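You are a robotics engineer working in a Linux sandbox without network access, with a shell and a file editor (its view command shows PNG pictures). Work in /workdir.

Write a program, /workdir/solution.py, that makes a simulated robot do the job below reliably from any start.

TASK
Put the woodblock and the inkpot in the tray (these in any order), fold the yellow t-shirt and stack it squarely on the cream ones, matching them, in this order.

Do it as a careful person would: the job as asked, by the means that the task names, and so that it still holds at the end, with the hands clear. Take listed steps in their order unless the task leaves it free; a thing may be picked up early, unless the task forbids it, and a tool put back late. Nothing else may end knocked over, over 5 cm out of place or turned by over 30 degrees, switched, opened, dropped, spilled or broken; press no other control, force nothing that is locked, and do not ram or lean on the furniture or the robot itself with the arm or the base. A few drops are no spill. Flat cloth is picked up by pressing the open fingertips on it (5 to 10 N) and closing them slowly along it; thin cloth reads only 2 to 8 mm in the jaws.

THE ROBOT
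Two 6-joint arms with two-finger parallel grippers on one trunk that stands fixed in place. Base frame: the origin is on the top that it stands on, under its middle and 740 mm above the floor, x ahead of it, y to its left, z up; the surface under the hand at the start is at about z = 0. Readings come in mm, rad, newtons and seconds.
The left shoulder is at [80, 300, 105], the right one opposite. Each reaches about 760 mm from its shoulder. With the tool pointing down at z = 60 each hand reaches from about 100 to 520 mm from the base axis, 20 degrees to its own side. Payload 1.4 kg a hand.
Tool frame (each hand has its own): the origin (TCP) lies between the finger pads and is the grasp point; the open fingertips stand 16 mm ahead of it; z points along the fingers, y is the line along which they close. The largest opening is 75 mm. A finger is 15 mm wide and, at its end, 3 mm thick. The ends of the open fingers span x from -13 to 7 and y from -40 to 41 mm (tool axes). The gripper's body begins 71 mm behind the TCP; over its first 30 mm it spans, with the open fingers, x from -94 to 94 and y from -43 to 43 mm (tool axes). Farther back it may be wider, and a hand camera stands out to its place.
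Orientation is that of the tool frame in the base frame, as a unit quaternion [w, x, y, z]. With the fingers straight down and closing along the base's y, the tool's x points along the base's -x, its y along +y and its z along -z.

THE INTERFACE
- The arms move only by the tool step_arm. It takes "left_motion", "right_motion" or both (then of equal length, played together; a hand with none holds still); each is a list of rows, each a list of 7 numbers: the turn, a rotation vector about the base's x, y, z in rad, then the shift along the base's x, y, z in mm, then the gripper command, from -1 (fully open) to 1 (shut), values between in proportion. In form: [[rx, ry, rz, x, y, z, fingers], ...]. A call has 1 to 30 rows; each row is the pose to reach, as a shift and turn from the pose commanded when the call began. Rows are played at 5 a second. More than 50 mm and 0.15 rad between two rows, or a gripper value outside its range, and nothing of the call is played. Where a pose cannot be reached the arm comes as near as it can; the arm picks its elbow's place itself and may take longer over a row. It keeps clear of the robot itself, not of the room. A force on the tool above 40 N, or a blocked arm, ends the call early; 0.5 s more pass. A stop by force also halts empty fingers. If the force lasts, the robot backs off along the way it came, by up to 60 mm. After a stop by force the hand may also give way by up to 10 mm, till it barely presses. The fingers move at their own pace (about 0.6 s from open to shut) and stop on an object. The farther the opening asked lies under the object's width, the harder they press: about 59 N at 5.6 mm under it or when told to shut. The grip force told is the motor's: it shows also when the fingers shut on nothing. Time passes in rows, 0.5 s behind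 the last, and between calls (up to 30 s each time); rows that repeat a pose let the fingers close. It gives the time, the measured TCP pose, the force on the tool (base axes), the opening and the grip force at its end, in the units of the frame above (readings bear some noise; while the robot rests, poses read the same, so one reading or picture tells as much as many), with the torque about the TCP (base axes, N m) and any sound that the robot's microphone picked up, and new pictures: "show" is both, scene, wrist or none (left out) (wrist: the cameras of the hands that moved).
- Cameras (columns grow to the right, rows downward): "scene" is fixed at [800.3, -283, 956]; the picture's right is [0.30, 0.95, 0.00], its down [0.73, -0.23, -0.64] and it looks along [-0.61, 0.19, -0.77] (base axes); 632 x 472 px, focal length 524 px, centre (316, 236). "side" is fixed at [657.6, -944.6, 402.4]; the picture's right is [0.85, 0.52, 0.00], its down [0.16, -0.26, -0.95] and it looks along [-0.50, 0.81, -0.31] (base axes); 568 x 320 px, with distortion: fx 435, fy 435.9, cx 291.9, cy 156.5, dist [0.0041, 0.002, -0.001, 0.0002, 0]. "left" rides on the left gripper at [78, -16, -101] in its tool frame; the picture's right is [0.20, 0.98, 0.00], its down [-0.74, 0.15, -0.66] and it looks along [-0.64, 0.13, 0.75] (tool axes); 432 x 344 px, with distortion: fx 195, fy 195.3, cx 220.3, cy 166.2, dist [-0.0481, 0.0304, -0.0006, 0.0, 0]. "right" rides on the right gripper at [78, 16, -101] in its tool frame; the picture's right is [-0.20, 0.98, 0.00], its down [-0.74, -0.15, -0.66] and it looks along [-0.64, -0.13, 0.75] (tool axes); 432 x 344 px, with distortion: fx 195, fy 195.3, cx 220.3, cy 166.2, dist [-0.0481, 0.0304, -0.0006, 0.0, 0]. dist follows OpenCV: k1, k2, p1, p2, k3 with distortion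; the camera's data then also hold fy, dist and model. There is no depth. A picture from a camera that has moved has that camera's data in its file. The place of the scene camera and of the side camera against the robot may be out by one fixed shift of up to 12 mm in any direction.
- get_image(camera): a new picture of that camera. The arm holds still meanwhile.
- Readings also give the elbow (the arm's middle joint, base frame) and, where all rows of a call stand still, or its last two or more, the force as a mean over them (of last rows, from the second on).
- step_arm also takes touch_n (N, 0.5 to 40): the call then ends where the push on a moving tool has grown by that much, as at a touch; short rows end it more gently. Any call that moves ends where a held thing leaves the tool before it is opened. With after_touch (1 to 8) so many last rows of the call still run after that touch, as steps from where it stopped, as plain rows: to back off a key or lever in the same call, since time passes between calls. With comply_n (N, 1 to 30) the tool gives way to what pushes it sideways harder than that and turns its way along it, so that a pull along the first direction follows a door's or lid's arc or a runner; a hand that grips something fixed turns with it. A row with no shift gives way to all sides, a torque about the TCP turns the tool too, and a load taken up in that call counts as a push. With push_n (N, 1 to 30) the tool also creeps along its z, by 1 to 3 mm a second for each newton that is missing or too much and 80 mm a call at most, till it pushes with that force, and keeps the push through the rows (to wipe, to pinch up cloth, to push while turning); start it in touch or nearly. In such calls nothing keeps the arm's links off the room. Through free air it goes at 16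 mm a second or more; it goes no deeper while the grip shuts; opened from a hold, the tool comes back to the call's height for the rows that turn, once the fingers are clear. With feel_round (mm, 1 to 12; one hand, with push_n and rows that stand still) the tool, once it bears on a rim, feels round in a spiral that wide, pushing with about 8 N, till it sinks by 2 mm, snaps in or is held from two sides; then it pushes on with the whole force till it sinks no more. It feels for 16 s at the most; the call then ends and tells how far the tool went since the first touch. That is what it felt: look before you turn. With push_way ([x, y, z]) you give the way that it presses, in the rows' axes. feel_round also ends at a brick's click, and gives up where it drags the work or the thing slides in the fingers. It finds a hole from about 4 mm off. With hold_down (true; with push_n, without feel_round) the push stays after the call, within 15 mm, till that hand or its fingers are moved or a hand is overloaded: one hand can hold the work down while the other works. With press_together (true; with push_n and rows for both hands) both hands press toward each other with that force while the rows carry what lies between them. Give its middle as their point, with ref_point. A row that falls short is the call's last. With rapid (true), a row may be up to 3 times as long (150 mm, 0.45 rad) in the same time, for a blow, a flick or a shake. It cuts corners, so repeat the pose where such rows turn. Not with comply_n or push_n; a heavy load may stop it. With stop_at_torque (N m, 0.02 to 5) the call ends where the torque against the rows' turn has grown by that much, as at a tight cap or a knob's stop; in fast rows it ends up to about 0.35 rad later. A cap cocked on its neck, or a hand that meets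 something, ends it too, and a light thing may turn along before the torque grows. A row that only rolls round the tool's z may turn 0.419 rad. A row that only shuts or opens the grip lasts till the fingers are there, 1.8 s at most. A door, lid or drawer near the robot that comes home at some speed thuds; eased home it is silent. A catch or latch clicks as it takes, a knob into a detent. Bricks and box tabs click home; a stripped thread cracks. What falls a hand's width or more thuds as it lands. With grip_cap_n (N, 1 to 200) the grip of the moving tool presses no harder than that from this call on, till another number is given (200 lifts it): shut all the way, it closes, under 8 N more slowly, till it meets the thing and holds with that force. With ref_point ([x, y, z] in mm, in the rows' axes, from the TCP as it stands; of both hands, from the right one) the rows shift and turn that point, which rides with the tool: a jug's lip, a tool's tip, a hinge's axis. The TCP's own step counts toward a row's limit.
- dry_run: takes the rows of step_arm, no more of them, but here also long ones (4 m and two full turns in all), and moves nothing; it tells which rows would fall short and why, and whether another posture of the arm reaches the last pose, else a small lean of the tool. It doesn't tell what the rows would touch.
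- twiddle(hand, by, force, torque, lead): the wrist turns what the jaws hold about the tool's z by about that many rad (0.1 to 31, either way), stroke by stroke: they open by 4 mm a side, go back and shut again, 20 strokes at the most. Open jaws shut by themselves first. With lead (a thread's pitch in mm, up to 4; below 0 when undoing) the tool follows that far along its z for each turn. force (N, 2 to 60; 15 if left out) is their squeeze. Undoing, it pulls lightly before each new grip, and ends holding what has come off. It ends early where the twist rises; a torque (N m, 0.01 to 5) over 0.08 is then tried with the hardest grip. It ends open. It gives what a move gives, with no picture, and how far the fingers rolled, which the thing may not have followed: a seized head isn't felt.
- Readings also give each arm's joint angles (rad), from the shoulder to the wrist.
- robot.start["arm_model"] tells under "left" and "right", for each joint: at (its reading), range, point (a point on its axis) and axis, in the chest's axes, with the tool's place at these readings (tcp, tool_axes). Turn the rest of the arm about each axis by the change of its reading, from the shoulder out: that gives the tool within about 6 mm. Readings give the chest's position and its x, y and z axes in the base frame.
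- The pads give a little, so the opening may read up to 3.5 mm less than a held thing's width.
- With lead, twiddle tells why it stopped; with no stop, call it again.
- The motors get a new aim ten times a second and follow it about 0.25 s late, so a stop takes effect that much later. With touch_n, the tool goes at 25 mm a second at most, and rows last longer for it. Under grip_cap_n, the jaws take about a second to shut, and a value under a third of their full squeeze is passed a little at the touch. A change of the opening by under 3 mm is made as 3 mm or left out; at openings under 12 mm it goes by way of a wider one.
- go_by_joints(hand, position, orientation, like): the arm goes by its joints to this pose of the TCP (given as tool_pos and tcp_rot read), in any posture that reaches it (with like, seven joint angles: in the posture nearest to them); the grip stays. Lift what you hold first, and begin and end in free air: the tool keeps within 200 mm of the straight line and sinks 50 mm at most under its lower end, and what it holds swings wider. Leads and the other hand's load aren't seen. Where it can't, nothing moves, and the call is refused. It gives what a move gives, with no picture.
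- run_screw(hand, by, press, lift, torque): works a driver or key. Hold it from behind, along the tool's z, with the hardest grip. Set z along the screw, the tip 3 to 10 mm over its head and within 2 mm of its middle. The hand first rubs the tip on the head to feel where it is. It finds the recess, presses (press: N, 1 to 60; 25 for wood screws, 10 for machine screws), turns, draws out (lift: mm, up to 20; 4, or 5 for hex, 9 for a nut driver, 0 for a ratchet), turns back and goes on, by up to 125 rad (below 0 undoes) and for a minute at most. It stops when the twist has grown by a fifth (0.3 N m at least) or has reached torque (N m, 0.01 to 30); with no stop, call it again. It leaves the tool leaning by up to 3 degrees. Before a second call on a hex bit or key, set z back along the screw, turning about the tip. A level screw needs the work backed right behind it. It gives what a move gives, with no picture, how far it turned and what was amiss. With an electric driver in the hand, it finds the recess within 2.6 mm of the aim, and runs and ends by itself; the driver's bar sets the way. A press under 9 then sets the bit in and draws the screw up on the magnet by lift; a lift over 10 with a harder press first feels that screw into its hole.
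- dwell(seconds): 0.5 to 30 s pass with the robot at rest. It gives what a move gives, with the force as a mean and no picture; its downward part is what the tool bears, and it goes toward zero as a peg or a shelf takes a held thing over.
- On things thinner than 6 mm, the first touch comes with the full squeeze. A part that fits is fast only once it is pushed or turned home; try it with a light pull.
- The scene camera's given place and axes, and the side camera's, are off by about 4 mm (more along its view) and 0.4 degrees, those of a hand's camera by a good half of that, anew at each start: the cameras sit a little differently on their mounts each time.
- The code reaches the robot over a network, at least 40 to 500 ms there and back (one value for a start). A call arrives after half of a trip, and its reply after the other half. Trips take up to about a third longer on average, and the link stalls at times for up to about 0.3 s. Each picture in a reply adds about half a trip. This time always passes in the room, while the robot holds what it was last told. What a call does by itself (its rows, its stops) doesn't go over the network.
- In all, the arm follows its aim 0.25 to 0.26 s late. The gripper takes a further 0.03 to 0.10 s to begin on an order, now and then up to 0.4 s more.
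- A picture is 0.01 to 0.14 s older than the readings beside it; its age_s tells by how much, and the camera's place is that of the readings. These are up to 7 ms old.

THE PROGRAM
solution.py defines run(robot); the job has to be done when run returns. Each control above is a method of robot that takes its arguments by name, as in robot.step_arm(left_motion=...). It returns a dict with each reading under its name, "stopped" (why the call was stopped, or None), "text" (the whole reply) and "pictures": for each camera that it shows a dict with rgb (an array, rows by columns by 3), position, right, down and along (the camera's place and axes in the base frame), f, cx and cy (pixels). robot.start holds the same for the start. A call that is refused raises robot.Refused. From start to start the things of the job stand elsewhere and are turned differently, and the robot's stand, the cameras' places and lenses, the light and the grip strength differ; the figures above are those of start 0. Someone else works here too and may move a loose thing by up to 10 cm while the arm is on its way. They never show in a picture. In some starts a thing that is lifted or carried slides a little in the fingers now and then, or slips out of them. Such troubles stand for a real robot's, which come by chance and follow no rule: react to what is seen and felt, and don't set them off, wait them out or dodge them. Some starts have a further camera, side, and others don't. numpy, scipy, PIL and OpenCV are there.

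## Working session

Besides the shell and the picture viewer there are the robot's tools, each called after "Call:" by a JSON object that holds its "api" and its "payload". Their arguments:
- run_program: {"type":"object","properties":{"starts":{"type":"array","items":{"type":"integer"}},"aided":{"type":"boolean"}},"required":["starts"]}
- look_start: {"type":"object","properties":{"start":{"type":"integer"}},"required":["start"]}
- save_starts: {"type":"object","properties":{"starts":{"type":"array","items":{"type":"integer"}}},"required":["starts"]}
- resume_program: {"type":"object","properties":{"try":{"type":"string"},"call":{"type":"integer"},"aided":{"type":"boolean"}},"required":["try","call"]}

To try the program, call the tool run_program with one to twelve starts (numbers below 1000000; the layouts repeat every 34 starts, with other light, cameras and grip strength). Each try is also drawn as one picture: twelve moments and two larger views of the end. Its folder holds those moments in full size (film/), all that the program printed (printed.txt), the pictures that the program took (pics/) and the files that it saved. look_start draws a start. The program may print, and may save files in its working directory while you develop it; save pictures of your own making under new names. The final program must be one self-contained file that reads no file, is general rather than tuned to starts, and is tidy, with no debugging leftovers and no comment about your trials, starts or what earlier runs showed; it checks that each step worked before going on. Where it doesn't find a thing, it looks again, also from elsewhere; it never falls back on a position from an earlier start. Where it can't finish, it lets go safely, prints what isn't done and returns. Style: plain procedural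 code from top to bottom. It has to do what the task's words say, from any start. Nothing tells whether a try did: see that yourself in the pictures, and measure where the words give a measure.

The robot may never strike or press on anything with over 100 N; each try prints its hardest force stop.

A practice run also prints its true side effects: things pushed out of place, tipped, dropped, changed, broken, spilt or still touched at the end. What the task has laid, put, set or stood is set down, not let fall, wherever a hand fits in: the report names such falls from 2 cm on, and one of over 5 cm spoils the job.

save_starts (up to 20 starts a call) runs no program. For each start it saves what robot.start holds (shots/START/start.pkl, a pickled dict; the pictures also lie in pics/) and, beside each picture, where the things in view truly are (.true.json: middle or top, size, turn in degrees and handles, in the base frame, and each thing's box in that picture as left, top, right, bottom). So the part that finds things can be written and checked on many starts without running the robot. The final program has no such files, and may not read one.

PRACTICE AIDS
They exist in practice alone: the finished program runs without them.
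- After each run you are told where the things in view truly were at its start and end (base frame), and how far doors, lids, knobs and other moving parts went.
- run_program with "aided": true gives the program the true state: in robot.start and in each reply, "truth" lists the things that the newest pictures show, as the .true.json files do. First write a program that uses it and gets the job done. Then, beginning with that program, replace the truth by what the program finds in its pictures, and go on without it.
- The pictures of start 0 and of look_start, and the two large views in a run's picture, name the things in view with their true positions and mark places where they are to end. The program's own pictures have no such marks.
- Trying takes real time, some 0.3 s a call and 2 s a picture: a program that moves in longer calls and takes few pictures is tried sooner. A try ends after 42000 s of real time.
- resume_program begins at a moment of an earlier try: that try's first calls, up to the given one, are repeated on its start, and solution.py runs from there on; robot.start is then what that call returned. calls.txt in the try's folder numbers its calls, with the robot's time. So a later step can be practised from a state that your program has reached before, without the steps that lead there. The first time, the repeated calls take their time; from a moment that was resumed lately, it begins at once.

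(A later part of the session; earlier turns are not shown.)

```bash
cd /workdir; cat src/e_shirt.py
```

```text
# ---------------------------------------------------------------- the shirt

# From the shirt's middle: where its shoulders are held (and how far inside its edge), and the lines of the side folds.
SHOULDERS, INSET, FOLD_LINE = {"left": 111.0, "right": -128.0}, 5.0, 95.0
# The halved shirt: its length, how far from its ends the hands take it, and how far to the pile's right it lies.
LENGTH, FROM_END, SHIFT = 228.0, {"left": 27.0, "right": 79.0}, 42.0
SPEED, JAWS = 200, 60.0
END, FAR, TOUCH, TWIST = 63, 114, 32, 16
P = dict(late=45, aside=25, swing=0)


def see_shirt(frame, length, width, z):
    """A map of the shirt, which is expected within this rectangle."""
    now["overview"] = clear_view(frame, length, width, z)
    shirt = shirt_map(now["overview"], z)
    if not (shirt > 0).any():
        raise Trouble("the shirt is nowhere to be seen")
    return shirt


def find_cuff(pile):
    """The end of the sleeve that lies toward the left arm."""
    heap = GRID[shirt_map(now["overview"], 20) > 0]
    middle = heap.mean(0) if len(heap) > 1000 else (260, pile[1] - 560)
    return end_of(see_shirt((*middle, 0), 300, 340, 3), 108, 32)


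def drag_out(pile):
    """Drags the heap by its sleeve toward the left arm, which draws the collar and the shoulders out."""
    cuff = find_cuff(pile)
    yaw = min(40, radial("right", cuff) + 105) - 25
    leans = hover({"right": cuff}, {"right": [(yaw, 0)]}, 0, 34)
    closer = end_of(shirt_map(look("right"), 3), 108, 32, cuff)
    cuff = cuff if closer is None else closer
    pinch({"right": cuff}, 0, leans, 34, (1.5, 9), 8, {"right": [-8 * unit(108)] * 2})
    # A heap near the robot is drawn outward too, so that the right hand finds room at its shoulder.
    outward = max(270 - cuff[0], 0)
    goal = np.array([320 + outward / 4, max(min(placed(pile, -63, -155)[1], max(cuff[1] + 310, -60)), cuff[1] + 240, -80)])
    first = cuff + 60 * unit(95 if cuff[0] > 230 or cuff[1] > -300 else 50)
    second = (335 + 0.7 * outward, max(first[1] + 30, goal[1] - 150))
    spots = [(*first, 190), (*second, 145), (*(goal + [outward / 5 + P["swing"], -40]), 128),
             (*goal, 16 + PILE_TOP * (in_frame(pile, goal)[1] > -150))]
    # On its way the hand turns as far as its wrist allows, which takes the twist out of the sleeve.
    way = [(*cuff, 190, yaw)] + [(*spot, min(radial("right", spot) + 108, yaw + 170)) for spot in spots]
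    leans = best_grips({"right": grip_options("right", spots[-1], [(way[-1][3], 0)])})[2]
    carry({"right": way, "left": [here("left"), here("left"), (290, max(goal[1] + 280, 220), 170, 0)]}, 250, leans=leans)
    let_go(["right"], 40)
    now["collar"] = np.array([*(goal - [120, 180]), -14]), 0.0


def shoulder_point(collar, across):
    """A point just inside the shirt's upper edge, so far from its middle, and the heading from the edge inward."""
    inward = collar[2] - np.sign(across) * 25
    return placed(collar, np.interp(abs(across), EDGE_ACROSS, EDGE_BELOW), across) + INSET * unit(inward), inward


def aim_at_shoulder(hand, collar, across, z):
    """Where to pinch a shoulder, as the hand that hovers over it sees it."""
    shirt = shirt_map(look(hand), z + 4 + z / 6) * (np.linalg.norm(GRID - tip_of(hand)[:2], axis=-1) < 125)
    misfit, closer = find_collar(shirt, collar, np.array([17, 17, 5]), 125, 4.5)
    now.setdefault("notes", []).append(("collar2", misfit, in_frame(collar, closer)))
    return inside_edge(shirt, *shoulder_point(closer, across), INSET, 20)


def take_shoulders(target):
    """Pinches both shoulders, with yaws that also serve for laying the shirt down at target."""
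    place, z = now["collar"]
    shirt = see_shirt((*placed(place, 70, 0), place[2]), 240, 460, z + 4)
    misfit, collar = find_collar(shirt, place, np.array([60, 60, 35] if z == 0 else [30, 30, 12]), 128, 12)
    now.setdefault("notes", []).append(("collar1", misfit, collar, place))
    if misfit > 6:
        raise Trouble("the collar is not to be seen")
    now["collar"] = collar, z
    points, yaws, nudges = {}, {}, {}
    for hand, across in SHOULDERS.items():
        points[hand], inward = shoulder_point(collar, across)
        end = (*placed(target, *in_frame(collar, points[hand])), PILE_TOP)
        yaws[hand] = [(yaw, cost + grip_options(hand, end, [(yaw + target[2] - collar[2], 0)])[0][0])
                      for yaw, cost in yaws_for(hand, points[hand], inward, 25)]
        nudges[hand] = (7 * unit(inward), 8 * unit(heading_of(collar[:2] - points[hand])) - 4 * unit(inward))
    leans = hover(points, yaws, z, 60)
    points = {hand: aim_at_shoulder(hand, collar, across, z) for hand, across in SHOULDERS.items()}
    pinch(points, z, leans, 28, (1.1, 3.6), 8, nudges)


def halve(target):
    """Hangs the shirt from its shoulders and lays it down, its collar at target and its lower half under its chest."""
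    line = tip_of("left") - tip_of("right")
    places = {hand: shoulder_point((0, 0, 0), across)[0] for hand, across in SHOULDERS.items()}
    between = places["left"] - places["right"]
    taut = (np.linalg.norm(line[:2]) - np.linalg.norm(between)) / 2 + 2
    ways = {}
    for hand, outward, late in (("left", 1, 0), ("right", -1, P["late"])):
        below, across = places[hand] + [0, outward * taut]
        yaw = here(hand)[3] + target[2] + heading_of(between) - heading_of(line)
        # The hem hangs narrower than it is and touches down late beside the pile; both are made up for by a slant.
        first = max(10 - late, reach(target - [0, 0, 90], hand, -across - P["aside"], 225))
        path = [(first, P["aside"], 495 - below), (first, P["aside"], 440 - below)]
        path += [(max(along - slant * late, first + 45), aside * P["aside"], height - below) for along, height, slant, aside in
                 ((70, 420, 1, 1), (170, 370, 1, 0.7), (258, 307, 1, 0.2), (266, 228, 0.3, 0), (256, 217, 0.3, 0))]
        path += [(below + 18, 0, 28), (below, 0, 8)]
        path = [(*placed(target, along, across + aside), PILE_TOP + height, yaw) for along, aside, height in path]
        ways[hand] = [tip_of(hand) + [0, 0, 90], (370, tip_of(hand)[1], 440), (340, path[0][1], path[0][2])] + path
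    leans = best_grips({hand: grip_options(hand, ways[hand][-2][:3], [(ways[hand][-2][3], 0)]) for hand in HANDS})[2]
    carry({hand: ways[hand][:4] for hand in HANDS}, 300, wait=3, show="scene")
    carry({hand: ways[hand][4:-3] for hand in HANDS}, SPEED, wait=1, show="scene")
    carry({hand: ways[hand][-3:-1] for hand in HANDS}, SPEED, leans=leans)
    carry({hand: ways[hand][-1:] for hand in HANDS}, 100, leans=leans, show="scene")
    heading = heading_of(tip_of("left") - tip_of("right")) - heading_of(between)
    collar = np.mean([placed((*tip_of(hand)[:2], heading), *-places[hand]) for hand in HANDS], 0)
    now["collar"] = np.array([*collar, heading]), PILE_TOP
    let_go(HANDS, 34)


def take_side():
    """Pinches the halved shirt through all its layers on the line of its left fold. Returns the frame of its middle."""
    collar, z = now["collar"]
    shirt = see_shirt((*placed(collar, LENGTH / 2, 0), collar[2]), 280, 360, z + 10)
    lengths = [300 - edge_along(shirt, placed(collar, 300, across), collar[2] + 180, 160) for across in (0, 60, 90)]
    length = np.nanmedian(lengths + [LENGTH])
    now.setdefault("notes", []).append(("lengths", [300 - edge_along(shirt, placed(collar, 300, across), collar[2] + 180, 160) for across in (-90, -45, 0, 45, 90)], collar))
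    ends = []
    for hand, end, inward, inset, least, wish in (("left", length, -1, 27, 3.0, 0), ("right", 0, 1, 52, 3.8, 18)):
        point = placed(collar, end + inward * FROM_END[hand], FOLD_LINE + now["aside"][hand])
        leans = hover({hand: point}, {hand: yaws_for(hand, point, collar[2] + 90, 15)}, z, JAWS, wish)
        closer = inside_edge(shirt_map(look(hand), z + 10), point, collar[2] + 90 - 90 * inward, inset, 22)
        now.setdefault("notes", []).append(("aim", hand, in_frame(collar, point), in_frame(collar, closer)))
        point += 0.8 * (closer - point)
        pinch({hand: point}, z, leans, JAWS, (least, JAWS), 10, {hand: [12 * inward * unit(collar[2])] * 2})
        ends.append(in_frame(collar, point)[0] - inward * FROM_END[hand])
    return np.array([*placed(collar, np.mean(ends), 0), collar[2]])


def fold_sides(middle, pile):
    """Hangs the halved shirt from the line of its left fold and lays it on the pile, both sides under its middle."""
    yaws = {hand: here(hand)[3] + pile[2] - middle[2] for hand in HANDS}
    held = {hand: in_frame(middle, tip_of(hand)) for hand in HANDS}
    ways = together(middle, held, yaws, [(0, -20, PILE_TOP + 100), (0, -50, PILE_TOP + 300)])
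    for hand, taut, late in (("left", 5, TWIST), ("right", -5, 0)):
        # The end without the sleeve touches down later, so its hand stays behind the other.
        for across, height in ((TOUCH + 20 + late, 372), (TOUCH + late, 295), (late / 2 - FAR, 162),
                               (late / 2 + 5 - FAR, 154), (END - 10, 28), (END, 12)):
            spot = placed(pile, held[hand][0] + taut, across + now["aside"][hand])
            ways[hand].append((*spot, PILE_TOP + height, yaws[hand]))
    # The right hand ends upright; the left one makes room.
    cost, _, leans = best_grips({"right": grip_options("right", ways["right"][-1][:3], [(yaws["right"], 0)])})
    leans = leans if cost < 1.5 else {}
    carry({hand: ways[hand][:3] for hand in HANDS}, 250, wait=5, show="scene")
    carry({hand: ways[hand][3:5] for hand in HANDS}, SPEED, wait=1, show="scene")
    carry({hand: ways[hand][5:7] for hand in HANDS}, SPEED, leans=leans)
    carry({hand: ways[hand][7:] for hand in HANDS}, 100, leans=leans)
    now["collar"] = np.array([*placed(pile, -LENGTH / 2, 0), pile[2]]), PILE_TOP
    let_go(HANDS, 24)


def reach(frame, hand, along, radius):
    """How far to the left of a frame's axis, so far along it, a hand is at this radius from its arm's base."""
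    base = in_frame(frame, BASE[hand])
    return base[1] + np.sqrt(max(radius ** 2 - (along - base[0]) ** 2, 0))


def pat(pile):
    """Presses the loops of the folds flat, all round the stack."""
    spots = [placed(pile, *spot) for spot in ((-50, 68), (20, 68), (84, 68), (84, 0), (84, -68), (20, -68), (-50, -68))]
    for hand in HANDS:
        mine = [spot for spot in spots if (hand == "left") == (np.linalg.norm(spot - BASE["left"][:2]) < 530)]
        if mine:
            hover({hand: mine[0]}, {hand: [(radial(hand, mine[0]), 0)]}, PILE_TOP + 30, 30)
            move({hand: [(*spot, PILE_TOP + height, radial(hand, spot)) for spot in mine for height in (66, 8, 8, 8, 66, 66)]}, 350)


def flaws(pile):
    """What the scene camera shows to be wrong with the folded shirt's outline, in words; empty if it is neat."""
    shirt = np.minimum(see_shirt(pile, 330, 300, PILE_TOP + 6), shirt_map(now["overview"], PILE_TOP + 20))
    points = in_frame(pile, GRID[shirt > 0])
    if len(points) < 2000:
        return ["it is not on the pile"]
    low, high = np.percentile(points, [0.1, 99.9], axis=0)
    size = np.array([PILE_LENGTH, PILE_WIDTH])
    fill = len(points) * CELL ** 2 / np.prod(high - low)
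    now.setdefault("notes", []).append(("outline", low, high, fill * 100))
    checks = {"its size is not that of the pile": abs(high - low - size).max() > 28,
              "its edges are not those of the pile": max(abs(low + size / 2).max(), abs(high - size / 2).max()) > 27,
              "it is not square": fill < 0.78}
    return [words for words, wrong in checks.items() if wrong]


def put_down(pile):
    """Lowers whatever the hands still hold onto what lies below, and lets go."""
    hands = [hand for hand in HANDS if now["opening"][hand] == 0]
    if hands:
        on_board = any(abs(in_frame(pile, tip_of(hand))[1]) < 130 for hand in hands)
        move({hand: [(*tip_of(hand)[:2], min(tip_of(hand)[2], 15 + PILE_TOP * on_board))] for hand in hands}, 150)
        let_go(hands, 60)


def sight_pile(pile):
    """Each hand looks at the pile's corner where it will lay the shirt. Returns how far the scene camera is out."""
    errors = {}
    for hand, along in (("left", 80), ("right", -60)):
        point = placed(pile, along, END)
        yaws = yaws_for(hand, point, pile[2] + 90, 15)
        if grip_options(hand, (*point, PILE_TOP + 18), yaws)[0][0] < 2:
            hover({hand: point}, {hand: yaws}, PILE_TOP - 18, 75)
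            error = in_frame(pile, pile_beside(hand, pile))
            now.setdefault("notes", []).append(("sight", hand, error, pile))
            errors |= {hand: error} if np.linalg.norm(error) < 42 else {}
    mean = 0.9 * np.mean(list(errors.values()) or [[0, 0]], 0)
    now["aside"] = {hand: 0.9 * errors[hand][1] - mean[1] if hand in errors else 0.0 for hand in HANDS}
    now["scene shift"] = np.append(placed(pile, *mean) - pile[:2], 0)
    return now["scene shift"]
```

```bash
cd /workdir; cat src/f_run.py src/d_things.py
```

```text
# ---------------------------------------------------------------- the job

def survey(y):
    """Looks over the board, which is expected at y. Returns the frames of the tray and the pile."""
    now["overview"] = clear_view((330, y + 60, 0), 380, 420, 30)
    tray = find("tray", now["overview"])
    tray = locate("tray", (200, y, 0), 200, 300) if tray is None else tray
    pile = find("pile", now["overview"], placed(tray, 190, 0), 150)
    return tray, locate("pile", (*placed(tray, 190, 0), 0), 300, 300) if pile is None else pile


def push_board(tray, goal):
    """Pushes the board by its side toward where the tray on it stands at goal, as far as one hand reaches."""
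    way = np.sign(in_frame(tray, goal)[1])
    start, touch, end = (placed(frame, 122, way * (more - BOARD_WIDTH / 2))
                         for frame, more in ((tray, -50), (tray, 0), (goal, 12)))
    options = []
    # The fingers touch the board with their flat side or, leaning farther from the pile, with their sloping one.
    for hand, (turn, lean), share in product(HANDS, ((-90, -20), (-90, -10), (90, 30)), (1, 0.8, 0.6, 0.4)):
        yaw, stop = goal[2] + way * turn, touch + share * (end - touch)
        strain = sum(arm_shape(hand, tip, attitude(yaw, lean, 0))[0] for tip in at_height([start, stop], HOVER))
        options.append((strain + 3 * (1 - share) + lean / 100, hand, yaw, lean, *stop))
    _, hand, yaw, lean, *stop = min(options)
    yaw = radial(hand, start) + wrap(yaw - radial(hand, start))
    move(giving_way({hand: swing(hand, (*start, 110), yaw, 75) + [(*start, HOVER)]}), 500, {hand: lean})
    move({hand: [(*start, 7)]}, 100, {hand: lean})
    corners = [tip_of(hand)[:2], touch, stop, stop - 28 * way * unit(goal[2] + 90)]
    tips = np.vstack([np.linspace(a, b, int(np.linalg.norm(b - a) / 15) + 2) for a, b in zip(corners, corners[1:])])
    rows = [(tip, tool_axes(hand), 75) for tip in at_height(tips, tip_of(hand)[2])]
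    play({hand: rows}, push_n=4, push_way=[0, 0, -1], show="both")
    let_go([hand], 75)
    now.setdefault("notes", []).append(("push", hand, lean, min(options)[0], end - touch))
    return locate("tray", (*(tray[:2] + stop - touch), goal[2]), 140, 260)


def slide_board(goal):
    """Slides the board till the tray on it stands at goal."""
    for _ in range(5):
        if abs(in_frame(now["tray"], goal)[1]) < 20:
            return
        now["tray"] = push_board(now["tray"], goal)
        now.setdefault("notes", []).append(("slid", in_frame(now["tray"], goal), now["tray"][2] - goal[2]))
    raise Trouble("the board does not slide to its place")


def bring_near(frames, room):
    """Slides the board, by room at most, till the right hand reaches across the pile, the first of the frames on it.

    Returns these frames as they lie then.
    """
    lack = -reach(np.append(placed(frames[0], -42, END), -10), "right", 0, 485)
    if min(lack, room) < 30:
        return frames
    before = now["tray"] = locate("tray", now["tray"], 140, 240)
    slide_board(before + [*(min(lack, room) * unit(-100)), 0])
    return [np.append(placed(now["tray"], *in_frame(before, frame)), frame[2] + now["tray"][2] - before[2])
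            for frame in frames]


def stack_shirt(tray, pile):
    """Folds the shirt in half and then on both sides, on the pile; a far board is moved over for that, and back."""
    now["tray"] = tray
    room = -in_frame(tray, find_cuff(pile))[1] - BOARD_WIDTH / 2 - 195
    try:
        pile = survey(bring_near([pile], room)[0][1])[1]
        pile += sight_pile(pile)
        now["tray"] = now["tray"] + now["scene shift"]
        target = np.append(placed(pile, -LENGTH / 2 - 10, -SHIFT), pile[2])
        now.setdefault("notes", []).append(("target", target, PILE_TOP, 1))
        drag_out(pile)
        take_shoulders(target)
        halve(target)
        pile, collar = bring_near([pile, now["collar"][0]], np.inf)
        now["collar"] = collar, PILE_TOP
        fold_sides(take_side(), pile)
        pat(pile)
        wrong = flaws(pile)
    finally:
        put_down(pile)
        slide_board(tray + now["scene shift"])
    if wrong:
        raise Trouble(f"the shirt is not neat: {', '.join(wrong)}")


def run(robot):
    now.update(robot.start, robot=robot, scene=robot.start["pictures"]["scene"], opening=dict.fromkeys(HANDS, 75.0))
    now["table"] = {name: table_hues(robot.start["pictures"][name]) for name in ("scene", *HANDS)}
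    now["scene shift"] = np.zeros(3)
    left_to_do = ["put the inkpot in the tray", "put the woodblock in the tray", "fold and stack the shirt"]
    try:
        glimpse = find("tray", look("scene"))
        tray, pile = survey(60 if glimpse is None else glimpse[1])
        for name in SLOT:
            tray = stow(name, tray, pile)
            left_to_do.pop(0)
        play({"left": [(tip_of("left") + [0, 0, 10], tool_axes("left"), 60)]}, grip_cap_n=200)
        stack_shirt(*survey(tray[1]))
        left_to_do.pop(0)
    except (Trouble, robot.Refused) as trouble:
        print(f"Stopped: {trouble}. Not done: {'; '.join(left_to_do)}.")


# ---------------------------------------------------------------- the things that go in the tray

GRIP_HEIGHT = {"inkpot": 15.0, "woodblock": 5.0}
LIFT = {"inkpot": 54.0, "woodblock": 49.0}
SLOT = {"inkpot": -40.0, "woodblock": 40.0}


def locate(name, frame, length, width, misses=()):
    """Finds a thing in or near a rectangle: with the scene camera, else with the left hand's from several places."""
    found = find(name, clear_view(frame, length, width, 20), misses=misses)
    for y in frame[1] + np.array([0, -150, 150]):
        if found is None:
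            spot = (330, np.clip(y, -50, 600), 230)
            move({"left": swing("left", spot, radial("left", spot), 75)}, 500, wait=1, show="wrist")
            found = find(name, look("left"), tip_of("left"), 330, misses=misses)
    if found is None:
        raise Trouble(f"the {name} is nowhere to be seen")
    return found


def grip_for(name, frame):
    """The easiest yaw and lean for the left hand to take a thing with; a block rather by its narrow way."""
    if name == "inkpot":
        yaws = yaws_for("left", frame, radial("left", frame) + 90, 40)
    else:
        yaws = yaws_for("left", frame, frame[2] + 90, 0) + [(yaw, 0.6) for yaw, _ in yaws_for("left", frame, frame[2], 0)]
    return grip_options("left", (*frame[:2], GRIP_HEIGHT[name]), yaws)[0][1:3]


def pick_up(name, frame):
    """Closes in on a thing under the left hand's camera and grips it. Tells whether it holds it."""
    yaw, lean = grip_for(name, frame)
    way, height = swing("left", (*frame[:2], TRAVEL), yaw, 75), 62.0
    aside = {"right": swing("right", (280, -330, 170), 0, 75)} if tip_of("right")[1] > -280 else {}
    for _ in range(6):
        move(aside | {"left": way + [(*frame[:2], height, yaw)]}, 500, {"left": lean}, wait=1, show="wrist")
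        aside = {}
        seen = find(name, look("left"), tip_of("left"), 130)
        if seen is None:
            return False
        askew = 0 if name == "inkpot" else wrap(2 * (seen[2] - frame[2])) / 2
        steady = np.linalg.norm(seen[:2] - frame[:2]) < (35 if height > 30 else 10) and abs(askew) < 12
        if steady and height < 30:
            play({"left": [(tip_of("left"), tool_axes("left"), 0)] * 2}, grip_cap_n=40)
            return 28 < now["left_grip_width"] < 54
        frame = seen
        if steady:
            yaw += askew
            way, height = [(*frame[:2], 55, yaw)], GRIP_HEIGHT[name]
        else:
            yaw, lean = grip_for(name, frame)
            way, height = [(*tip_of("left")[:2], 75), (*frame[:2], 75, yaw)], 62.0
    return False


def set_down(name, tray, pile):
    """Carries what the left hand holds low over the table into the tray. Returns the tray as that hand sees it."""
    start, held_lean = tip_of("left"), attitude_of("left")[1]
    corner = placed(tray, 15, max(140, in_frame(tray, placed(pile, -PILE_LENGTH / 2, PILE_WIDTH / 2))[1] + 56))
    low = start[2] + 25
    way = [(*start[:2], low - 12), (*start[:2], low), (*(corner + 0.25 * (start[:2] - corner)), low)]
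    for _ in range(3):
        slot = placed(tray, 0, SLOT[name])
        options = grip_options("left", (*slot, start[2] + 30), yaws_for("left", slot, tray[2] + 90, 10))
        _, yaw, lean, _ = min(options, key=lambda option: option[0] + ((option[2] - held_lean) / 25) ** 2)
        high = start[2] + LIFT[name] + 24 * abs(np.sin(np.radians(lean - held_lean)))
        way += [(*corner, high, yaw)] if way else []
        move({"left": way + [(*slot, high, yaw)]}, 160, {"left": lean}, wait=1, show="wrist")
        if now["left_grip_width"] < 20:
            return None
        seen = find("tray", look("left"), tip_of("left"), 160)
        if seen is None:
            break
        steady, tray, way = np.linalg.norm(seen[:2] - tray[:2]) < 35, seen, []
        if steady:
            slot = placed(tray, 0, SLOT[name])
            move({"left": [(*slot, high), (*slot, high - LIFT[name] + TRAY_FLOOR)]}, 80, {"left": lean}, wait=1, show="wrist")
            let_go(["left"], now["left_grip_width"] + 13)
            return tray
    move({"left": [(*corner, high), (*start[:2], low), start]}, 160, {"left": held_lean}, wait=1)
    return None


def stow(name, tray, pile):
    """Puts a thing in the tray. Returns the tray's frame as the left hand sees it."""
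    misses = []
    beside = np.array([*placed(pile, 0, 230), pile[2]])
    frame = find(name, now["overview"])
    for _ in range(6):
        if frame is None:
            frame = locate(name, beside, 340, 260, misses)
        seen = set_down(name, tray, pile) if pick_up(name, frame) else None
        if seen is None and now["opening"]["left"] > 0:
            misses.append(frame)
        if seen is None:
            let_go(["left"], 75)
            tray = locate("tray", tray, 140, 240)
        elif find(name, look("left"), placed(seen, 0, SLOT[name]), 35, TRAY_FLOOR) is not None:
            return seen
        frame = None
    raise Trouble(f"the {name} could not be put in the tray")
```

```bash
cd /workdir; cat src/b_eyes.py; cat dev/spy.py dev/piles.py dev/var.py dev/build.sh dev/pair.sh
```

```text
# ---------------------------------------------------------------- seeing

CELL = 2.0
CORNER = np.array([0.0, -840.0])
GRID = np.stack(np.meshgrid(np.arange(0, 680, CELL), np.arange(-840, 760, CELL), indexing="ij"), -1)
SQUARE = np.array([[-0.5, -0.5], [0.5, -0.5], [0.5, 0.5], [-0.5, 0.5]])
PILE_TOP, PILE_LENGTH, PILE_WIDTH, BOARD_WIDTH, TRAY_FLOOR = 48.0, 229.0, 189.0, 220.0, 10.0
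PILE_OUTLINE = np.array([[-98, -55], [-86, -89], [103, -80], [108, 0], [103, 80], [-86, 89], [-98, 55]], float)
# Each rigid thing's outline in its own frame, and the heights of its foot and its top.
SHAPES = {"tray": (SQUARE * [85, 180], 6.0, 28.0),
          "pile": (PILE_OUTLINE, PILE_TOP, PILE_TOP),
          "pile's corner": (PILE_OUTLINE, 10.0, PILE_TOP),
          "inkpot": (21 * unit(np.arange(0, 360, 20)).T, 0.0, 40.0),
          "woodblock": (SQUARE * [48, 36], 0.0, 20.0)}
# The shirt's upper edge: how far it lies below the neck's points, at these distances from its middle.
EDGE_ACROSS, EDGE_BELOW = [0, 25, 40, 54, 67, 100, 140], [13, 12, 8, 0, 10, 29, 45]


def project(camera, points):
    """Pixels of points, and their depths."""
    rays = np.asarray(points, float) - camera["position"]
    depth = rays @ camera["along"]
    x, y = (rays @ camera[axis] / np.maximum(depth, 1.0) for axis in ("right", "down"))
    x, y = np.clip(x, -3, 3), np.clip(y, -3, 3)
    if camera.get("dist") is not None:
        k1, k2, p1, p2, k3 = camera["dist"]
        r = np.minimum(x * x + y * y, 3.0)
        scale = 1 + r * (k1 + r * (k2 + r * k3))
        x, y = (x * scale + 2 * p1 * x * y + p2 * (r + 2 * x * x), y * scale + p1 * (r + 2 * y * y) + 2 * p2 * x * y)
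    pixels = np.stack([camera["f"] * x + camera["cx"], camera.get("fy", camera["f"]) * y + camera["cy"]], -1)
    return pixels, depth


def at_height(points, z):
    points = np.asarray(points, float)
    return np.concatenate([points, np.broadcast_to(z, points.shape[:-1])[..., None]], -1)


def from_above(camera, image, z, grid=GRID):
    """An image of the camera's, drawn onto a level grid at height z; 0 where the camera does not look."""
    pixels, depth = project(camera, at_height(grid, z))
    pixels = np.where(depth[..., None] > 1, pixels, -9).astype(np.float32)
    return cv2.remap(image.astype(np.float32), pixels[..., 0], pixels[..., 1], cv2.INTER_LINEAR)


def read_map(image, points):
    """The values of a map at points on the table."""
    cells = ((np.asarray(points) - CORNER) / CELL).astype(np.float32)
    flat = cells.reshape(-1, 2)
    flat = np.pad(flat, ((0, -len(flat) % 256), (0, 0))).reshape(-1, 256, 2)
    values = cv2.remap(image.astype(np.float32), flat[..., 1], flat[..., 0], cv2.INTER_LINEAR)
    return values.ravel()[:cells.size // 2].reshape(cells.shape[:-1])


def shadow_of(camera, balls, margin):
    """The pixels that these balls of an arm cover."""
    mask = np.zeros(camera["rgb"].shape[:2], np.uint8)
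    pixels, depths = project(camera, balls)
    for pixel, depth, radius in zip(pixels, depths, RADII):
        if depth > radius:
            cv2.circle(mask, tuple(pixel.astype(int)), int(camera["f"] * (radius + margin) / depth), 1, -1)
    return mask > 0


def own_fingers(camera, hand):
    """The pixels of a hand's camera that show the hand itself."""
    mask = np.zeros(camera["rgb"].shape[:2], np.uint8)
    half = now[hand + "_grip_width"] / 2
    parts = [[(x, side * (half + y), z) for x, y, z in
              ((6, -1, 1), (6, 5, 1), (-13, -1, 1), (-13, 5, 1), (-80, -1, -80), (-80, 27, -80),
               (-2, -1, -80), (-2, 27, -75), (-2, 25, -62))] for side in (-1, 1)]
    parts.append([(x, y, z) for x in (-4, -90) for y in (-58, 58) for z in (-84, -150)])
    for part in parts:
        pixels = project(camera, tip_of(hand) + np.array(part) @ tool_axes(hand).T)[0]
        cv2.fillConvexPoly(mask, cv2.convexHull(pixels.astype(np.int32)), 1)
    return cv2.dilate(mask, np.ones((7, 7), np.uint8)) > 0


def hues(camera):
    """A picture's colours as logarithms: red over green, green over blue, and green."""
    red, green, blue = np.moveaxis(np.log(cv2.GaussianBlur(camera["rgb"].astype(np.float32), (0, 0), 0.7) + 4), 2, 0)
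    return np.stack([red - green, green - blue, green], -1)


def table_hues(camera):
    """The colour of the bare table in this camera, against which all other colours are judged."""
    samples = from_above(camera, hues(camera), 0.0, GRID[50:235:3, 210:720:3]).reshape(-1, 3)
    return np.median(samples[(abs(samples[:, :2] - [-0.03, 0.12]).max(1) < 0.2) & (samples[:, 2] > 4.3)], 0)


def look(name):
    """The newest picture of a camera, with its colours and the pixels that the arms leave free."""
    pictures = now.get("pictures") or {}
    camera = dict(pictures[name] if name in pictures else now["robot"].get_image(camera=name)["pictures"][name])
    camera["position"] = camera["position"] + now["scene shift"] * (name == "scene")
    camera["warm"], camera["golden"], camera["bright"] = np.moveaxis(hues(camera) - now["table"][name], 2, 0)
    covered = [own_fingers(camera, hand) if hand == name else shadow_of(camera, balls_of(hand), 12) for hand in HANDS]
    camera["free"] = ~(covered[0] | covered[1])
    return camera


def likeness(camera, name):
    """+1 where a picture has this thing's colour, -1 where it has another, 0 where something is in the way."""
    warm, golden, bright = camera["warm"], camera["golden"], camera["bright"]
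    margins = {"tray": (-golden - 0.24, -warm - 0.05),
               "pile": ((bright - 0.25) / 2, 0.11 - golden),
               "pile's corner": (2 * (warm - 0.02), 0.16 - golden, golden + 0.16),
               "inkpot": (golden / 2 - warm - 0.12, golden + 0.06, -warm - 0.06),
               "woodblock": ((warm + golden - 0.18) / 2, warm + 0.08, golden - warm + 0.09),
               "shirt": (golden - 0.37, golden - 1.3 * warm - 0.14)}[name]
    score = np.clip(np.min(margins, 0) / 0.06, -1, 1)
    cover = {"tray": "inkpot", "pile": "shirt"}.get(name)
    clear = camera["free"] & (likeness(camera, cover) <= 0) if cover else camera["free"]
    return np.where(clear, score, np.maximum(score, 0) * (name != "pile"))


def fit_shape(camera, score, name, guess, lift):
    """The frame near guess in which a thing's silhouette best covers its colour, and the goodness of that fit."""
    outline, foot, top = SHAPES[name]
    size = np.linalg.norm(outline, axis=1).max()
    cell = size / 70
    steps = np.arange(-130, 131) * cell
    seen = from_above(camera, score, top + lift, guess[:2] + np.stack(np.meshgrid(steps, steps, indexing="ij"), -1))
    eye = np.asarray(camera["position"])
    shrink = (eye[2] - top - lift) / (eye[2] - foot - lift)

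    def masks(frame):
        corners = np.array([placed(frame, *corner) for corner in outline])
        for points in (corners, np.vstack([corners, eye[:2] + shrink * (corners - eye[:2])])):
            cells = np.round(16 * ((points - guess[:2])[:, ::-1] / cell + 130)).astype(np.int32)
            yield cv2.fillConvexPoly(np.zeros(seen.shape, np.uint8), cv2.convexHull(cells), 1, shift=4)

    on_top, on_sides = np.minimum(seen, 0) * 0.7, np.maximum(seen, 0.3 * seen)

    def cover(frame):
        return sum(cv2.mean(values, mask)[0] * cv2.countNonZero(mask)
                   for values, mask in zip((on_top, on_sides), masks(frame)))

    turns = {"woodblock": range(0, 180, 30), "tray": (-20, 0, 20), "pile": (-20, 0, 20)}.get(name, [0])
    frames = [np.add(guess, [0, 0, turn]) for turn in turns]
    moves = np.vstack([np.zeros(3), np.eye(3), -np.eye(3)]) * [1, 1, 70 / size * (name not in ("inkpot", "pile's corner"))]
    for step in np.repeat([8, 4, 2, 1], 5) * cell:
        frames = [max(frame + step * moves, key=cover) for frame in frames]
        frames = sorted(frames, key=cover)[-1 if step < 5 * cell else 0:]
    face, whole = masks(frames[-1])
    ring = cv2.dilate(whole, np.ones((41, 41))) - cv2.dilate(whole, np.ones((11, 11)))
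    return frames[-1], cv2.mean(np.maximum(seen, 0), face)[0] - 2 * cv2.mean(np.maximum(seen, 0), ring)[0]


def find(name, camera, near=(330, 200), within=560, lift=0.0, misses=()):
    """The frame of a rigid thing that this picture shows near a place, or None; misses were tried in vain."""
    outline, _, top = SHAPES[name]
    score = likeness(camera, name)
    seen = np.maximum(from_above(camera, score, top + lift), 0)
    width = np.ptp(outline, axis=0).mean() / CELL
    response = cv2.blur(seen, (int(width),) * 2) - cv2.blur(seen, (int(2.5 * width),) * 2)
    response[np.linalg.norm(GRID - near[:2], axis=-1) > within] = 0
    fits = [(None, 0.35 if name == "tray" else 0.55)]
    for _ in range(3):
        peak = np.unravel_index(response.argmax(), response.shape)
        if response[peak] > 0.2:
            frame, goodness = fit_shape(camera, score, name, np.append(GRID[peak], 0), lift)
            fits.append((frame, goodness - 0.2 * sum(np.linalg.norm(frame[:2] - miss[:2]) < 40 for miss in misses)))
        response[np.linalg.norm(GRID - GRID[peak], axis=-1) < 1.2 * width * CELL] = 0
    now.setdefault("fits", []).append((name, [round(fit[1], 2) for fit in fits[1:]]))
    return max(fits, key=lambda fit: fit[1])[0]


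def pile_beside(hand, pile):
    """The pile's frame as told by its corner next to a hand's fingertips, where the hand's tilt matters least."""
    camera = look(hand)
    circle = project(camera, at_height(tip_of(hand)[:2] + 70 * unit(np.arange(0, 360, 10)).T, PILE_TOP))[0]
    near = cv2.fillConvexPoly(np.zeros(camera["free"].shape, np.uint8), circle.astype(np.int32), 1) * camera["free"]
    return fit_shape(camera, likeness(camera, "pile's corner") * near, "pile's corner", pile, 0)[0]


def shirt_map(camera, z):
    """The yellow shirt from above: +1 on it (its print too), -1 beside it, 0 where that is not seen."""
    steep = np.linalg.norm(GRID - camera["position"][:2], axis=-1) < 2.2 * (camera["position"][2] - z)
    seen = from_above(camera, likeness(camera, "shirt"), z) * steep
    yellow = cv2.morphologyEx((seen > 0.1).astype(np.uint8), cv2.MORPH_OPEN, np.ones((3, 3)))
    # The shirt is the largest yellow patch, with those that only a finger or an arm parts from it.
    covered = from_above(camera, ~camera["free"], z) * cv2.dilate(yellow, np.ones((31, 31))) > 0
    labels = cv2.connectedComponents(cv2.dilate(yellow | covered, np.ones((3, 3))))[1] * yellow
    patch = yellow * (labels == np.bincount(labels.ravel(), yellow.ravel()).argmax()) * (yellow.sum() > 150)
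    cv2.drawContours(patch, cv2.findContours(patch, cv2.RETR_EXTERNAL, cv2.CHAIN_APPROX_NONE)[0], -1, 1, -1)
    core, near = cv2.erode(patch, np.ones((3, 3))) > 0, cv2.dilate(patch, np.ones((5, 5))) > 0
    return np.where(core, 1, np.where(near, seen, -abs(seen))).astype(np.float32)


def distance_to_edge(shirt):
    """Signed distance to the shirt's edge, positive outside."""
    inside = (shirt > 0).astype(np.uint8)
    outward, inward = (np.minimum(cv2.distanceTransform(mask, cv2.DIST_L2, 5), 99) for mask in (1 - inside, inside))
    return CELL * (outward - inward + inside - 0.5)


def find_collar(shirt, guess, doubt, half, buried):
    """The misfit and the frame of the shirt's upper edge (between the neck's points, down the body) near a guess.

    buried is the misfit of a piece of that edge that has more cloth beyond it.
    """
    across = np.linspace(-half, half, 45)
    line = np.stack([np.interp(abs(across), EDGE_ACROSS, EDGE_BELOW), across], -1)
    weights = np.interp(abs(across), [70, 132], [1, 0.5])
    # The back of the neck may lie lower than it does on a flat shirt.
    leeway = np.interp(abs(across), [20, 50], [0.3, 1])
    distance = distance_to_edge(shirt)

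    def misfit(frames):
        along = unit(frames[:, 2]).T[:, None]
        points = frames[:, None, :2] + line[:, :1] * along + line[:, 1:] * along[..., ::-1] * [-1, 1]
        beyond, outside = read_map(shirt, points - 9 * along), read_map(distance, points)
        errors = np.where(abs(beyond) < 0.05, 3, np.minimum(np.maximum(-outside, outside * leeway), 9))
        return np.where(beyond > 0.5, buried, errors) @ weights / weights.sum()

    steps = np.stack(np.meshgrid(*[np.linspace(-1, 1, 25)] * 3), -1).reshape(-1, 3)
    frames = guess + steps * doubt
    for spread in (0.12, 0.02):
        costs = misfit(frames) + 0.6 * (((frames - guess) / doubt) ** 2).sum(1)
        frames = frames[costs.argmin()] + steps[::7] * spread * doubt
    return misfit(frames).min(), frames[misfit(frames).argmin()]


def edge_along(shirt, start, heading, length):
    """How far from start, going along heading, the shirt is first seen; nan where its edge is hidden."""
    steps = np.arange(0.0, length)
    values = read_map(shirt, start + steps[:, None] * unit(heading))
    first = np.argmax(values > 0.1)
    return steps[first] - 0.5 if first > 4 and values[first - 4] < -0.3 else np.nan


def end_of(shirt, heading, radius, near=None):
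    """The middle of the cloth within radius of the shirt's farthest point along heading, or None."""
    points = GRID[shirt > 0]
    if near is not None:
        points = points[np.linalg.norm(points - near[:2], axis=1) < 70]
    if len(points) < 100:
        return None
    tip = points[np.argsort(points @ unit(heading))[-6:]].mean(0)
    return points[np.linalg.norm(points - tip, axis=1) < radius].mean(0)


def inside_edge(shirt, point, inward, inset, doubt):
    """The point so far inside the shirt's edge, on the line through a point near it; that point if no edge is seen."""
    depth = edge_along(shirt, point - (inset + doubt + 5) * unit(inward), inward, 2 * doubt + 5)
    return point if np.isnan(depth) else point + (depth - doubt - 5) * unit(inward)


# ---------------------------------------------------------------- practice logger
import pickle,time,os,sys
LOG=[];TRUTH={};TAG=['start'];VAR={}
class Spy:
    def __init__(s,robot): s.r=robot;s.Refused=robot.Refused;s.start=s.keep(robot.start,None)
    def keep(s,r,args):
        for x in r.get('truth') or []:
            n=x['name']
            if n=='tray' and 'top' in x: n='traytop'
            if n.startswith('folded'): n='cream%d'%(x['centre'][2]>30)
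            TRUTH[n]=x
        q={k:v for k,v in r.items() if k!='pictures'};q['cams']={c:{k:v for k,v in p.items() if k!='rgb'} for c,p in (r.get('pictures') or {}).items()}
        if LOG: LOG[-1]['notes']=now.pop('notes',[])+now.pop('fits',[])
        LOG.append(dict(tag=TAG[0],args=args,r=q,wall=time.time(),strain=now.pop('strain',None),opening=dict(now.get('opening',{})),state={k:now[k] for k in('scene shift',) if k in now}))
        with open('log.pkl','wb') as f: pickle.dump(LOG,f)
        if r.get('stopped') or 'out of reach' in r.get('text',''): print('STOP',TAG[0],r.get('stopped'),[l[:120] for l in r['text'].split('\n') if 'out of reach' in l])
        r={k:v for k,v in r.items() if k!='truth'};r.setdefault('pictures',{});return r
    def name(s):
        f=sys._getframe(2);ns=[]
        while f and f.f_code.co_name!='run': ns.append(f.f_code.co_name);f=f.f_back
        ns=[n for n in ns[::-1] if n not in('move','play','fold_shirt','stack_shirt','main','side_look')];TAG[0]='.'.join(ns[:1]+ns[1:][-1:])
    def step_arm(s,**k):
        s.name();r=s.keep(s.r.step_arm(**k),k)
        if k.get('show')=='scene' and not any(now['opening'].values()) and 'side' in s.start['pictures'] and VAR.get('side',1): s.keep(s.r.get_image(camera='side'),{})
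        return r
    def get_image(s,**k): s.name();return s.keep(s.r.get_image(**k),k)
def note(*a): now.setdefault('notes',[]).append(a)
def say(*a): note(*a);print(*[np.round(x,1) if isinstance(x,(float,np.ndarray,np.floating)) else x for x in a])
def side_look():
    if 'side' in now['robot'].start['pictures']: now['robot'].get_image(camera='side')
main=run
def run(robot):
    spy=Spy(robot)
    try:
        if 'before' in globals(): before(spy)
        main(spy)
        if 'after' in globals(): after()
    except Exception as e:
        import traceback;print('TROUBLE',repr(e)[:200],[t.lineno for t in traceback.extract_tb(e.__traceback__)])
    LOG[-1]['notes']=now.pop('notes',[])+now.pop('fits',[])
    with open('log.pkl','wb') as f: pickle.dump(LOG,f)
PILES=[(359,42),(431,231),(401,40),(430,-12),(412,34),(415,97),(362,-27),(394,28),(453,308),(339,78),(421,364),(409,147),(366,27),(382,62),(368,34),(388,93),(370,-19),(353,-2),(373,79),(410,190),(364,-21),(342,5),(389,-15),(433,110),(404,100),(398,7),(387,58),(371,-3),(378,4),(463,376),(370,-3),(356,91),(407,36),(402,20)]
def truepile(): b=TRUTH['cream1'];return np.array([*b['centre'][:2],b['yaw']%180-90])
def layout(): c=TRUTH['cream1']['centre'] if 'cream1' in TRUTH else (0,0);return int(np.argmin([np.hypot(*np.subtract(p,c[:2])) for p in PILES]))
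def report(t):
    y=TRUTH['yellow t-shirt'];c=in_frame(truepile(),y['corners']);note(t,c.min(0),c.max(0),in_frame(truepile(),y['neck']),y['top_z']-48)
def views(pile):
    move({'right':swing('right',(300,-330,170),0,50)},600)
    for a,b in((40,-40),(-70,40)):
        p=placed(pile,a,b);move({'left':swing('left',(*p,170),0,75)},500,show='wrist')
ORDER=[1,8,10,29,19,23,0,4,12,13,7,31]
def before(spy):
    k=VAR['k']=layout();n=ORDER.index(k) if k in ORDER else 0;P.update(aside=(25,45)[n%2],swing=(0,45)[n//2%2]);note('variant',[P['aside'],P['swing']])
_pat=pat;_flaws=flaws
def pat(pile):
    now['robot'].get_image(camera='scene');side_look();report('laid');_pat(pile)
def flaws(pile):
    w=_flaws(pile);side_look();report('end');views(pile)
    return w
#!/bin/bash
# build.sh [extra parts]: solution.py = src + extras
cd /workdir; cat src/[a-f]_*.py "$@" > solution.py; wc -l solution.py
#!/bin/bash
# pair.sh "env a" "starts a" "env b" "starts b"
cd /workdir; export Q=1
(eval "$1 OUT=/tmp/o0.png python3 dev/sim.py $2" >/tmp/a.txt 2>&1 & eval "$3 OUT=/tmp/o1.png python3 dev/sim.py $4" >/tmp/b.txt 2>&1; wait); cat /tmp/a.txt /tmp/b.txt | grep -v "strain {}"
[ -z "$NOCLOTH" ] && python3 -c "
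import cv2,numpy as np
cv2.imwrite('/workdir/pics/m.png',np.vstack([cv2.imread('/tmp/o%d.png'%k) for k in (0,1)]))"
true
```

```bash
cd /workdir; cat dev/notes.py dev/util.py; python3 dev/notes.py 15 "push slid" 239 246 248 267 257 261 242 251; ls; ls tries 2>/dev/null | tail -20
```

```text
"""notes.py run kinds ids"""
import sys;sys.path.insert(0,'/workdir/dev')
from ctx import *
np.set_printoptions(precision=0,suppress=True,linewidth=200,legacy='1.25')
def f(x):
    if isinstance(x,dict): return ' '.join(k[0]+'%.1f'%v for k,v in x.items())
    if isinstance(x,(float,np.floating)): return '%.1f'%x
    if isinstance(x,(list,tuple,np.ndarray)): return '['+' '.join(f(v) if isinstance(v,(list,tuple)) else '%.0f'%v for v in x)+']'
    return str(x)
for i in map(int,sys.argv[3:]):
    L=util.log(int(sys.argv[1]),i);print(i,f(pose(util.things(i)['cream1'])),' | '.join(n[0]+' '+' '.join(map(f,n[1:])) for e in L for n in e.get('notes',[]) if n[0] in sys.argv[2].split()))
import pickle,json,numpy as np,cv2
def proj(p,P):
    d=np.asarray(P,float)-np.array(p['position']);x=d@p['right'];y=d@p['down'];z=d@p['along']
    x,y=x/z,y/z
    if p.get('dist') is not None:
        k1,k2,p1,p2,k3=p['dist'];r=x*x+y*y;s=1+k1*r+k2*r*r+k3*r**3
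        x,y=x*s+2*p1*x*y+p2*(r+2*x*x),y*s+p1*(r+2*y*y)+2*p2*x*y
    return np.stack([p['f']*x+p['cx'],p.get('fy',p['f'])*y+p['cy']],-1)
def start(i): return pickle.load(open(f'/workdir/shots/{i%34}/start.pkl','rb'))
def things(i):
    T={}
    for c in ['side','left','right','scene']:
        for x in json.load(open(f'/workdir/shots/{i%34}/pics/000_{c}.true.json'))['things']:
            n=x['name']
            if n=='tray' and 'top' in x: n='traytop'
            if n.startswith('folded'): n='cream%d'%(x['centre'][2]>30)
            T[n]=x
    return T
def load(f):
    p=json.load(open(f[:-4]+'.json'));p['rgb']=cv2.imread(f)[...,::-1].copy()
    for k in ('position','right','down','along'):p[k]=np.array(p[k])
    return p
import glob
def topview(p,x0=0,x1=620,y0=-800,y1=200,z=3,s=1.):
    X,Y=np.meshgrid(np.arange(x0,x1,s),np.arange(y0,y1,s),indexing='ij')
    uv=proj(p,np.stack([X,Y,z+0*X],-1)).astype(np.float32)
    return cv2.remap(p['rgb'][...,::-1].copy(),uv[...,0],uv[...,1],cv2.INTER_CUBIC)
def log(run,i): return pickle.load(open(f'/workdir/runs/{run:03d}_start{i}/log.pkl','rb'))
def pics(run,i,tag,cam):
    """files of the pictures that camera took in calls with this tag"""
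    L=log(run,i);fs=sorted(glob.glob(f'/workdir/runs/{run:03d}_start{i}/pics/*_{cam}.png'))
    tags=[e['tag'] for e in L if cam in e['r']['cams']]
    return [f for f,t in zip(fs,tags) if t==tag]
def yel(e): return ([x for x in e['r'].get('truth') or [] if x['name'].startswith('yel')] or [None])[0]
def crop(p,P,mm,n=480):
    u=proj(p,P);s=np.dot(np.array(P)-p['position'],p['along'])/p['f'];k=n/(mm/s)
    return cv2.warpAffine(p['rgb'][...,::-1].copy(),np.array([[k,0,n/2-k*u[0]],[0,k,n/2-k*u[1]]]),(n,n),flags=cv2.INTER_CUBIC)
239 [431 231 -18] push left -10 -0.1 [-32 -169] | slid [25 -15] -2.0 | push left -20 -0.2 [-18 -89] | slid [10 -3] 0.0 | push right 30 0.3 [73 219] | slid [4 115] 10.0 | push left -10 -0.1 [2 109] | slid [-5 -10] 1.0
246 [453 308 0] push left -20 -0.2 [-18 -117] | slid [-5 21] 0.0 | push right 30 0.3 [-5 33] | slid [-5 9] 0.0 | push left -20 -0.2 [-31 -186] | slid [-13 30] 6.0 | push right -20 0.3 [-27 27] | slid [-4 -3] 3.0 | push right 30 0.9 [35 291] | slid [12 98] 0.0 | push left -10 -0.0 [12 110] | slid [9 -0] -1.0
248 [421 364 8] push left -20 -0.2 [-21 -142] | slid [-35 43] 11.0 | push right 30 0.3 [-64 14] | slid [-28 24] 10.0 | push right 30 0.3 [-50 1] | slid [-28 24] 10.0 | push right 30 0.3 [-50 2] | slid [-30 25] 9.0 | push right 30 0.3 [-50 5] | slid [-28 24] 10.0 | push left -10 1.6 [-27 131] | slid [9 27] 5.0 | push left -20 -0.2 [-6 28] | slid [9 27] 5.0 | push left -20 -0.2 [-6 28] | slid [9 27] 5.0 | push left -20 -0.2 [-6 28] | slid [9 27] 5.0 | push left -20 -0.2 [-6 28] | slid [9 27] 5.0
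267 [463 376 3] push left -10 0.3 [-45 -270] | slid [-53 -1] -2.0 | push left 30 0.3 [-24 -151] | slid [1 -2] -3.0 | push right 30 1.5 [25 415] | slid [-4 157] -2.0 | push left -10 2.8 [-0 173] | slid [-2 -15] -2.0
257 [410 190 -5] push left -20 -0.2 [-27 -158] | slid [-9 36] 5.0 | push right 30 0.3 [-18 38] | slid [-7 22] 3.0 | push right 30 0.3 [-12 28] | slid [-7 22] 3.0 | push right 30 0.3 [-12 28] | slid [-7 22] 3.0 | push right 30 0.3 [-12 28] | slid [-7 22] 3.0 | push right 30 0.3 [14 174] | slid [6 25] 3.0 | push left -10 0.0 [2 31] | slid [6 6] 1.0
261 [433 110 -8] push left -20 -0.2 [-19 -109] | slid [-5 32] 5.0 | push right 30 0.3 [-12 35] | slid [-3 0] 2.0 | push right 30 0.3 [12 106] | slid [-2 0] 0.0
242 [412 34 -2] push left -20 -0.2 [-6 -42] | slid [-4 23] 2.0 | push right -20 0.0 [-8 31] | slid [-3 -10] 0.0 | push right 30 0.3 [2 33] | slid [-7 -9] -5.0
251 [382 62 -1] 
dev
pics
runs
shots
solution.py
src
start0
truths.txt
```

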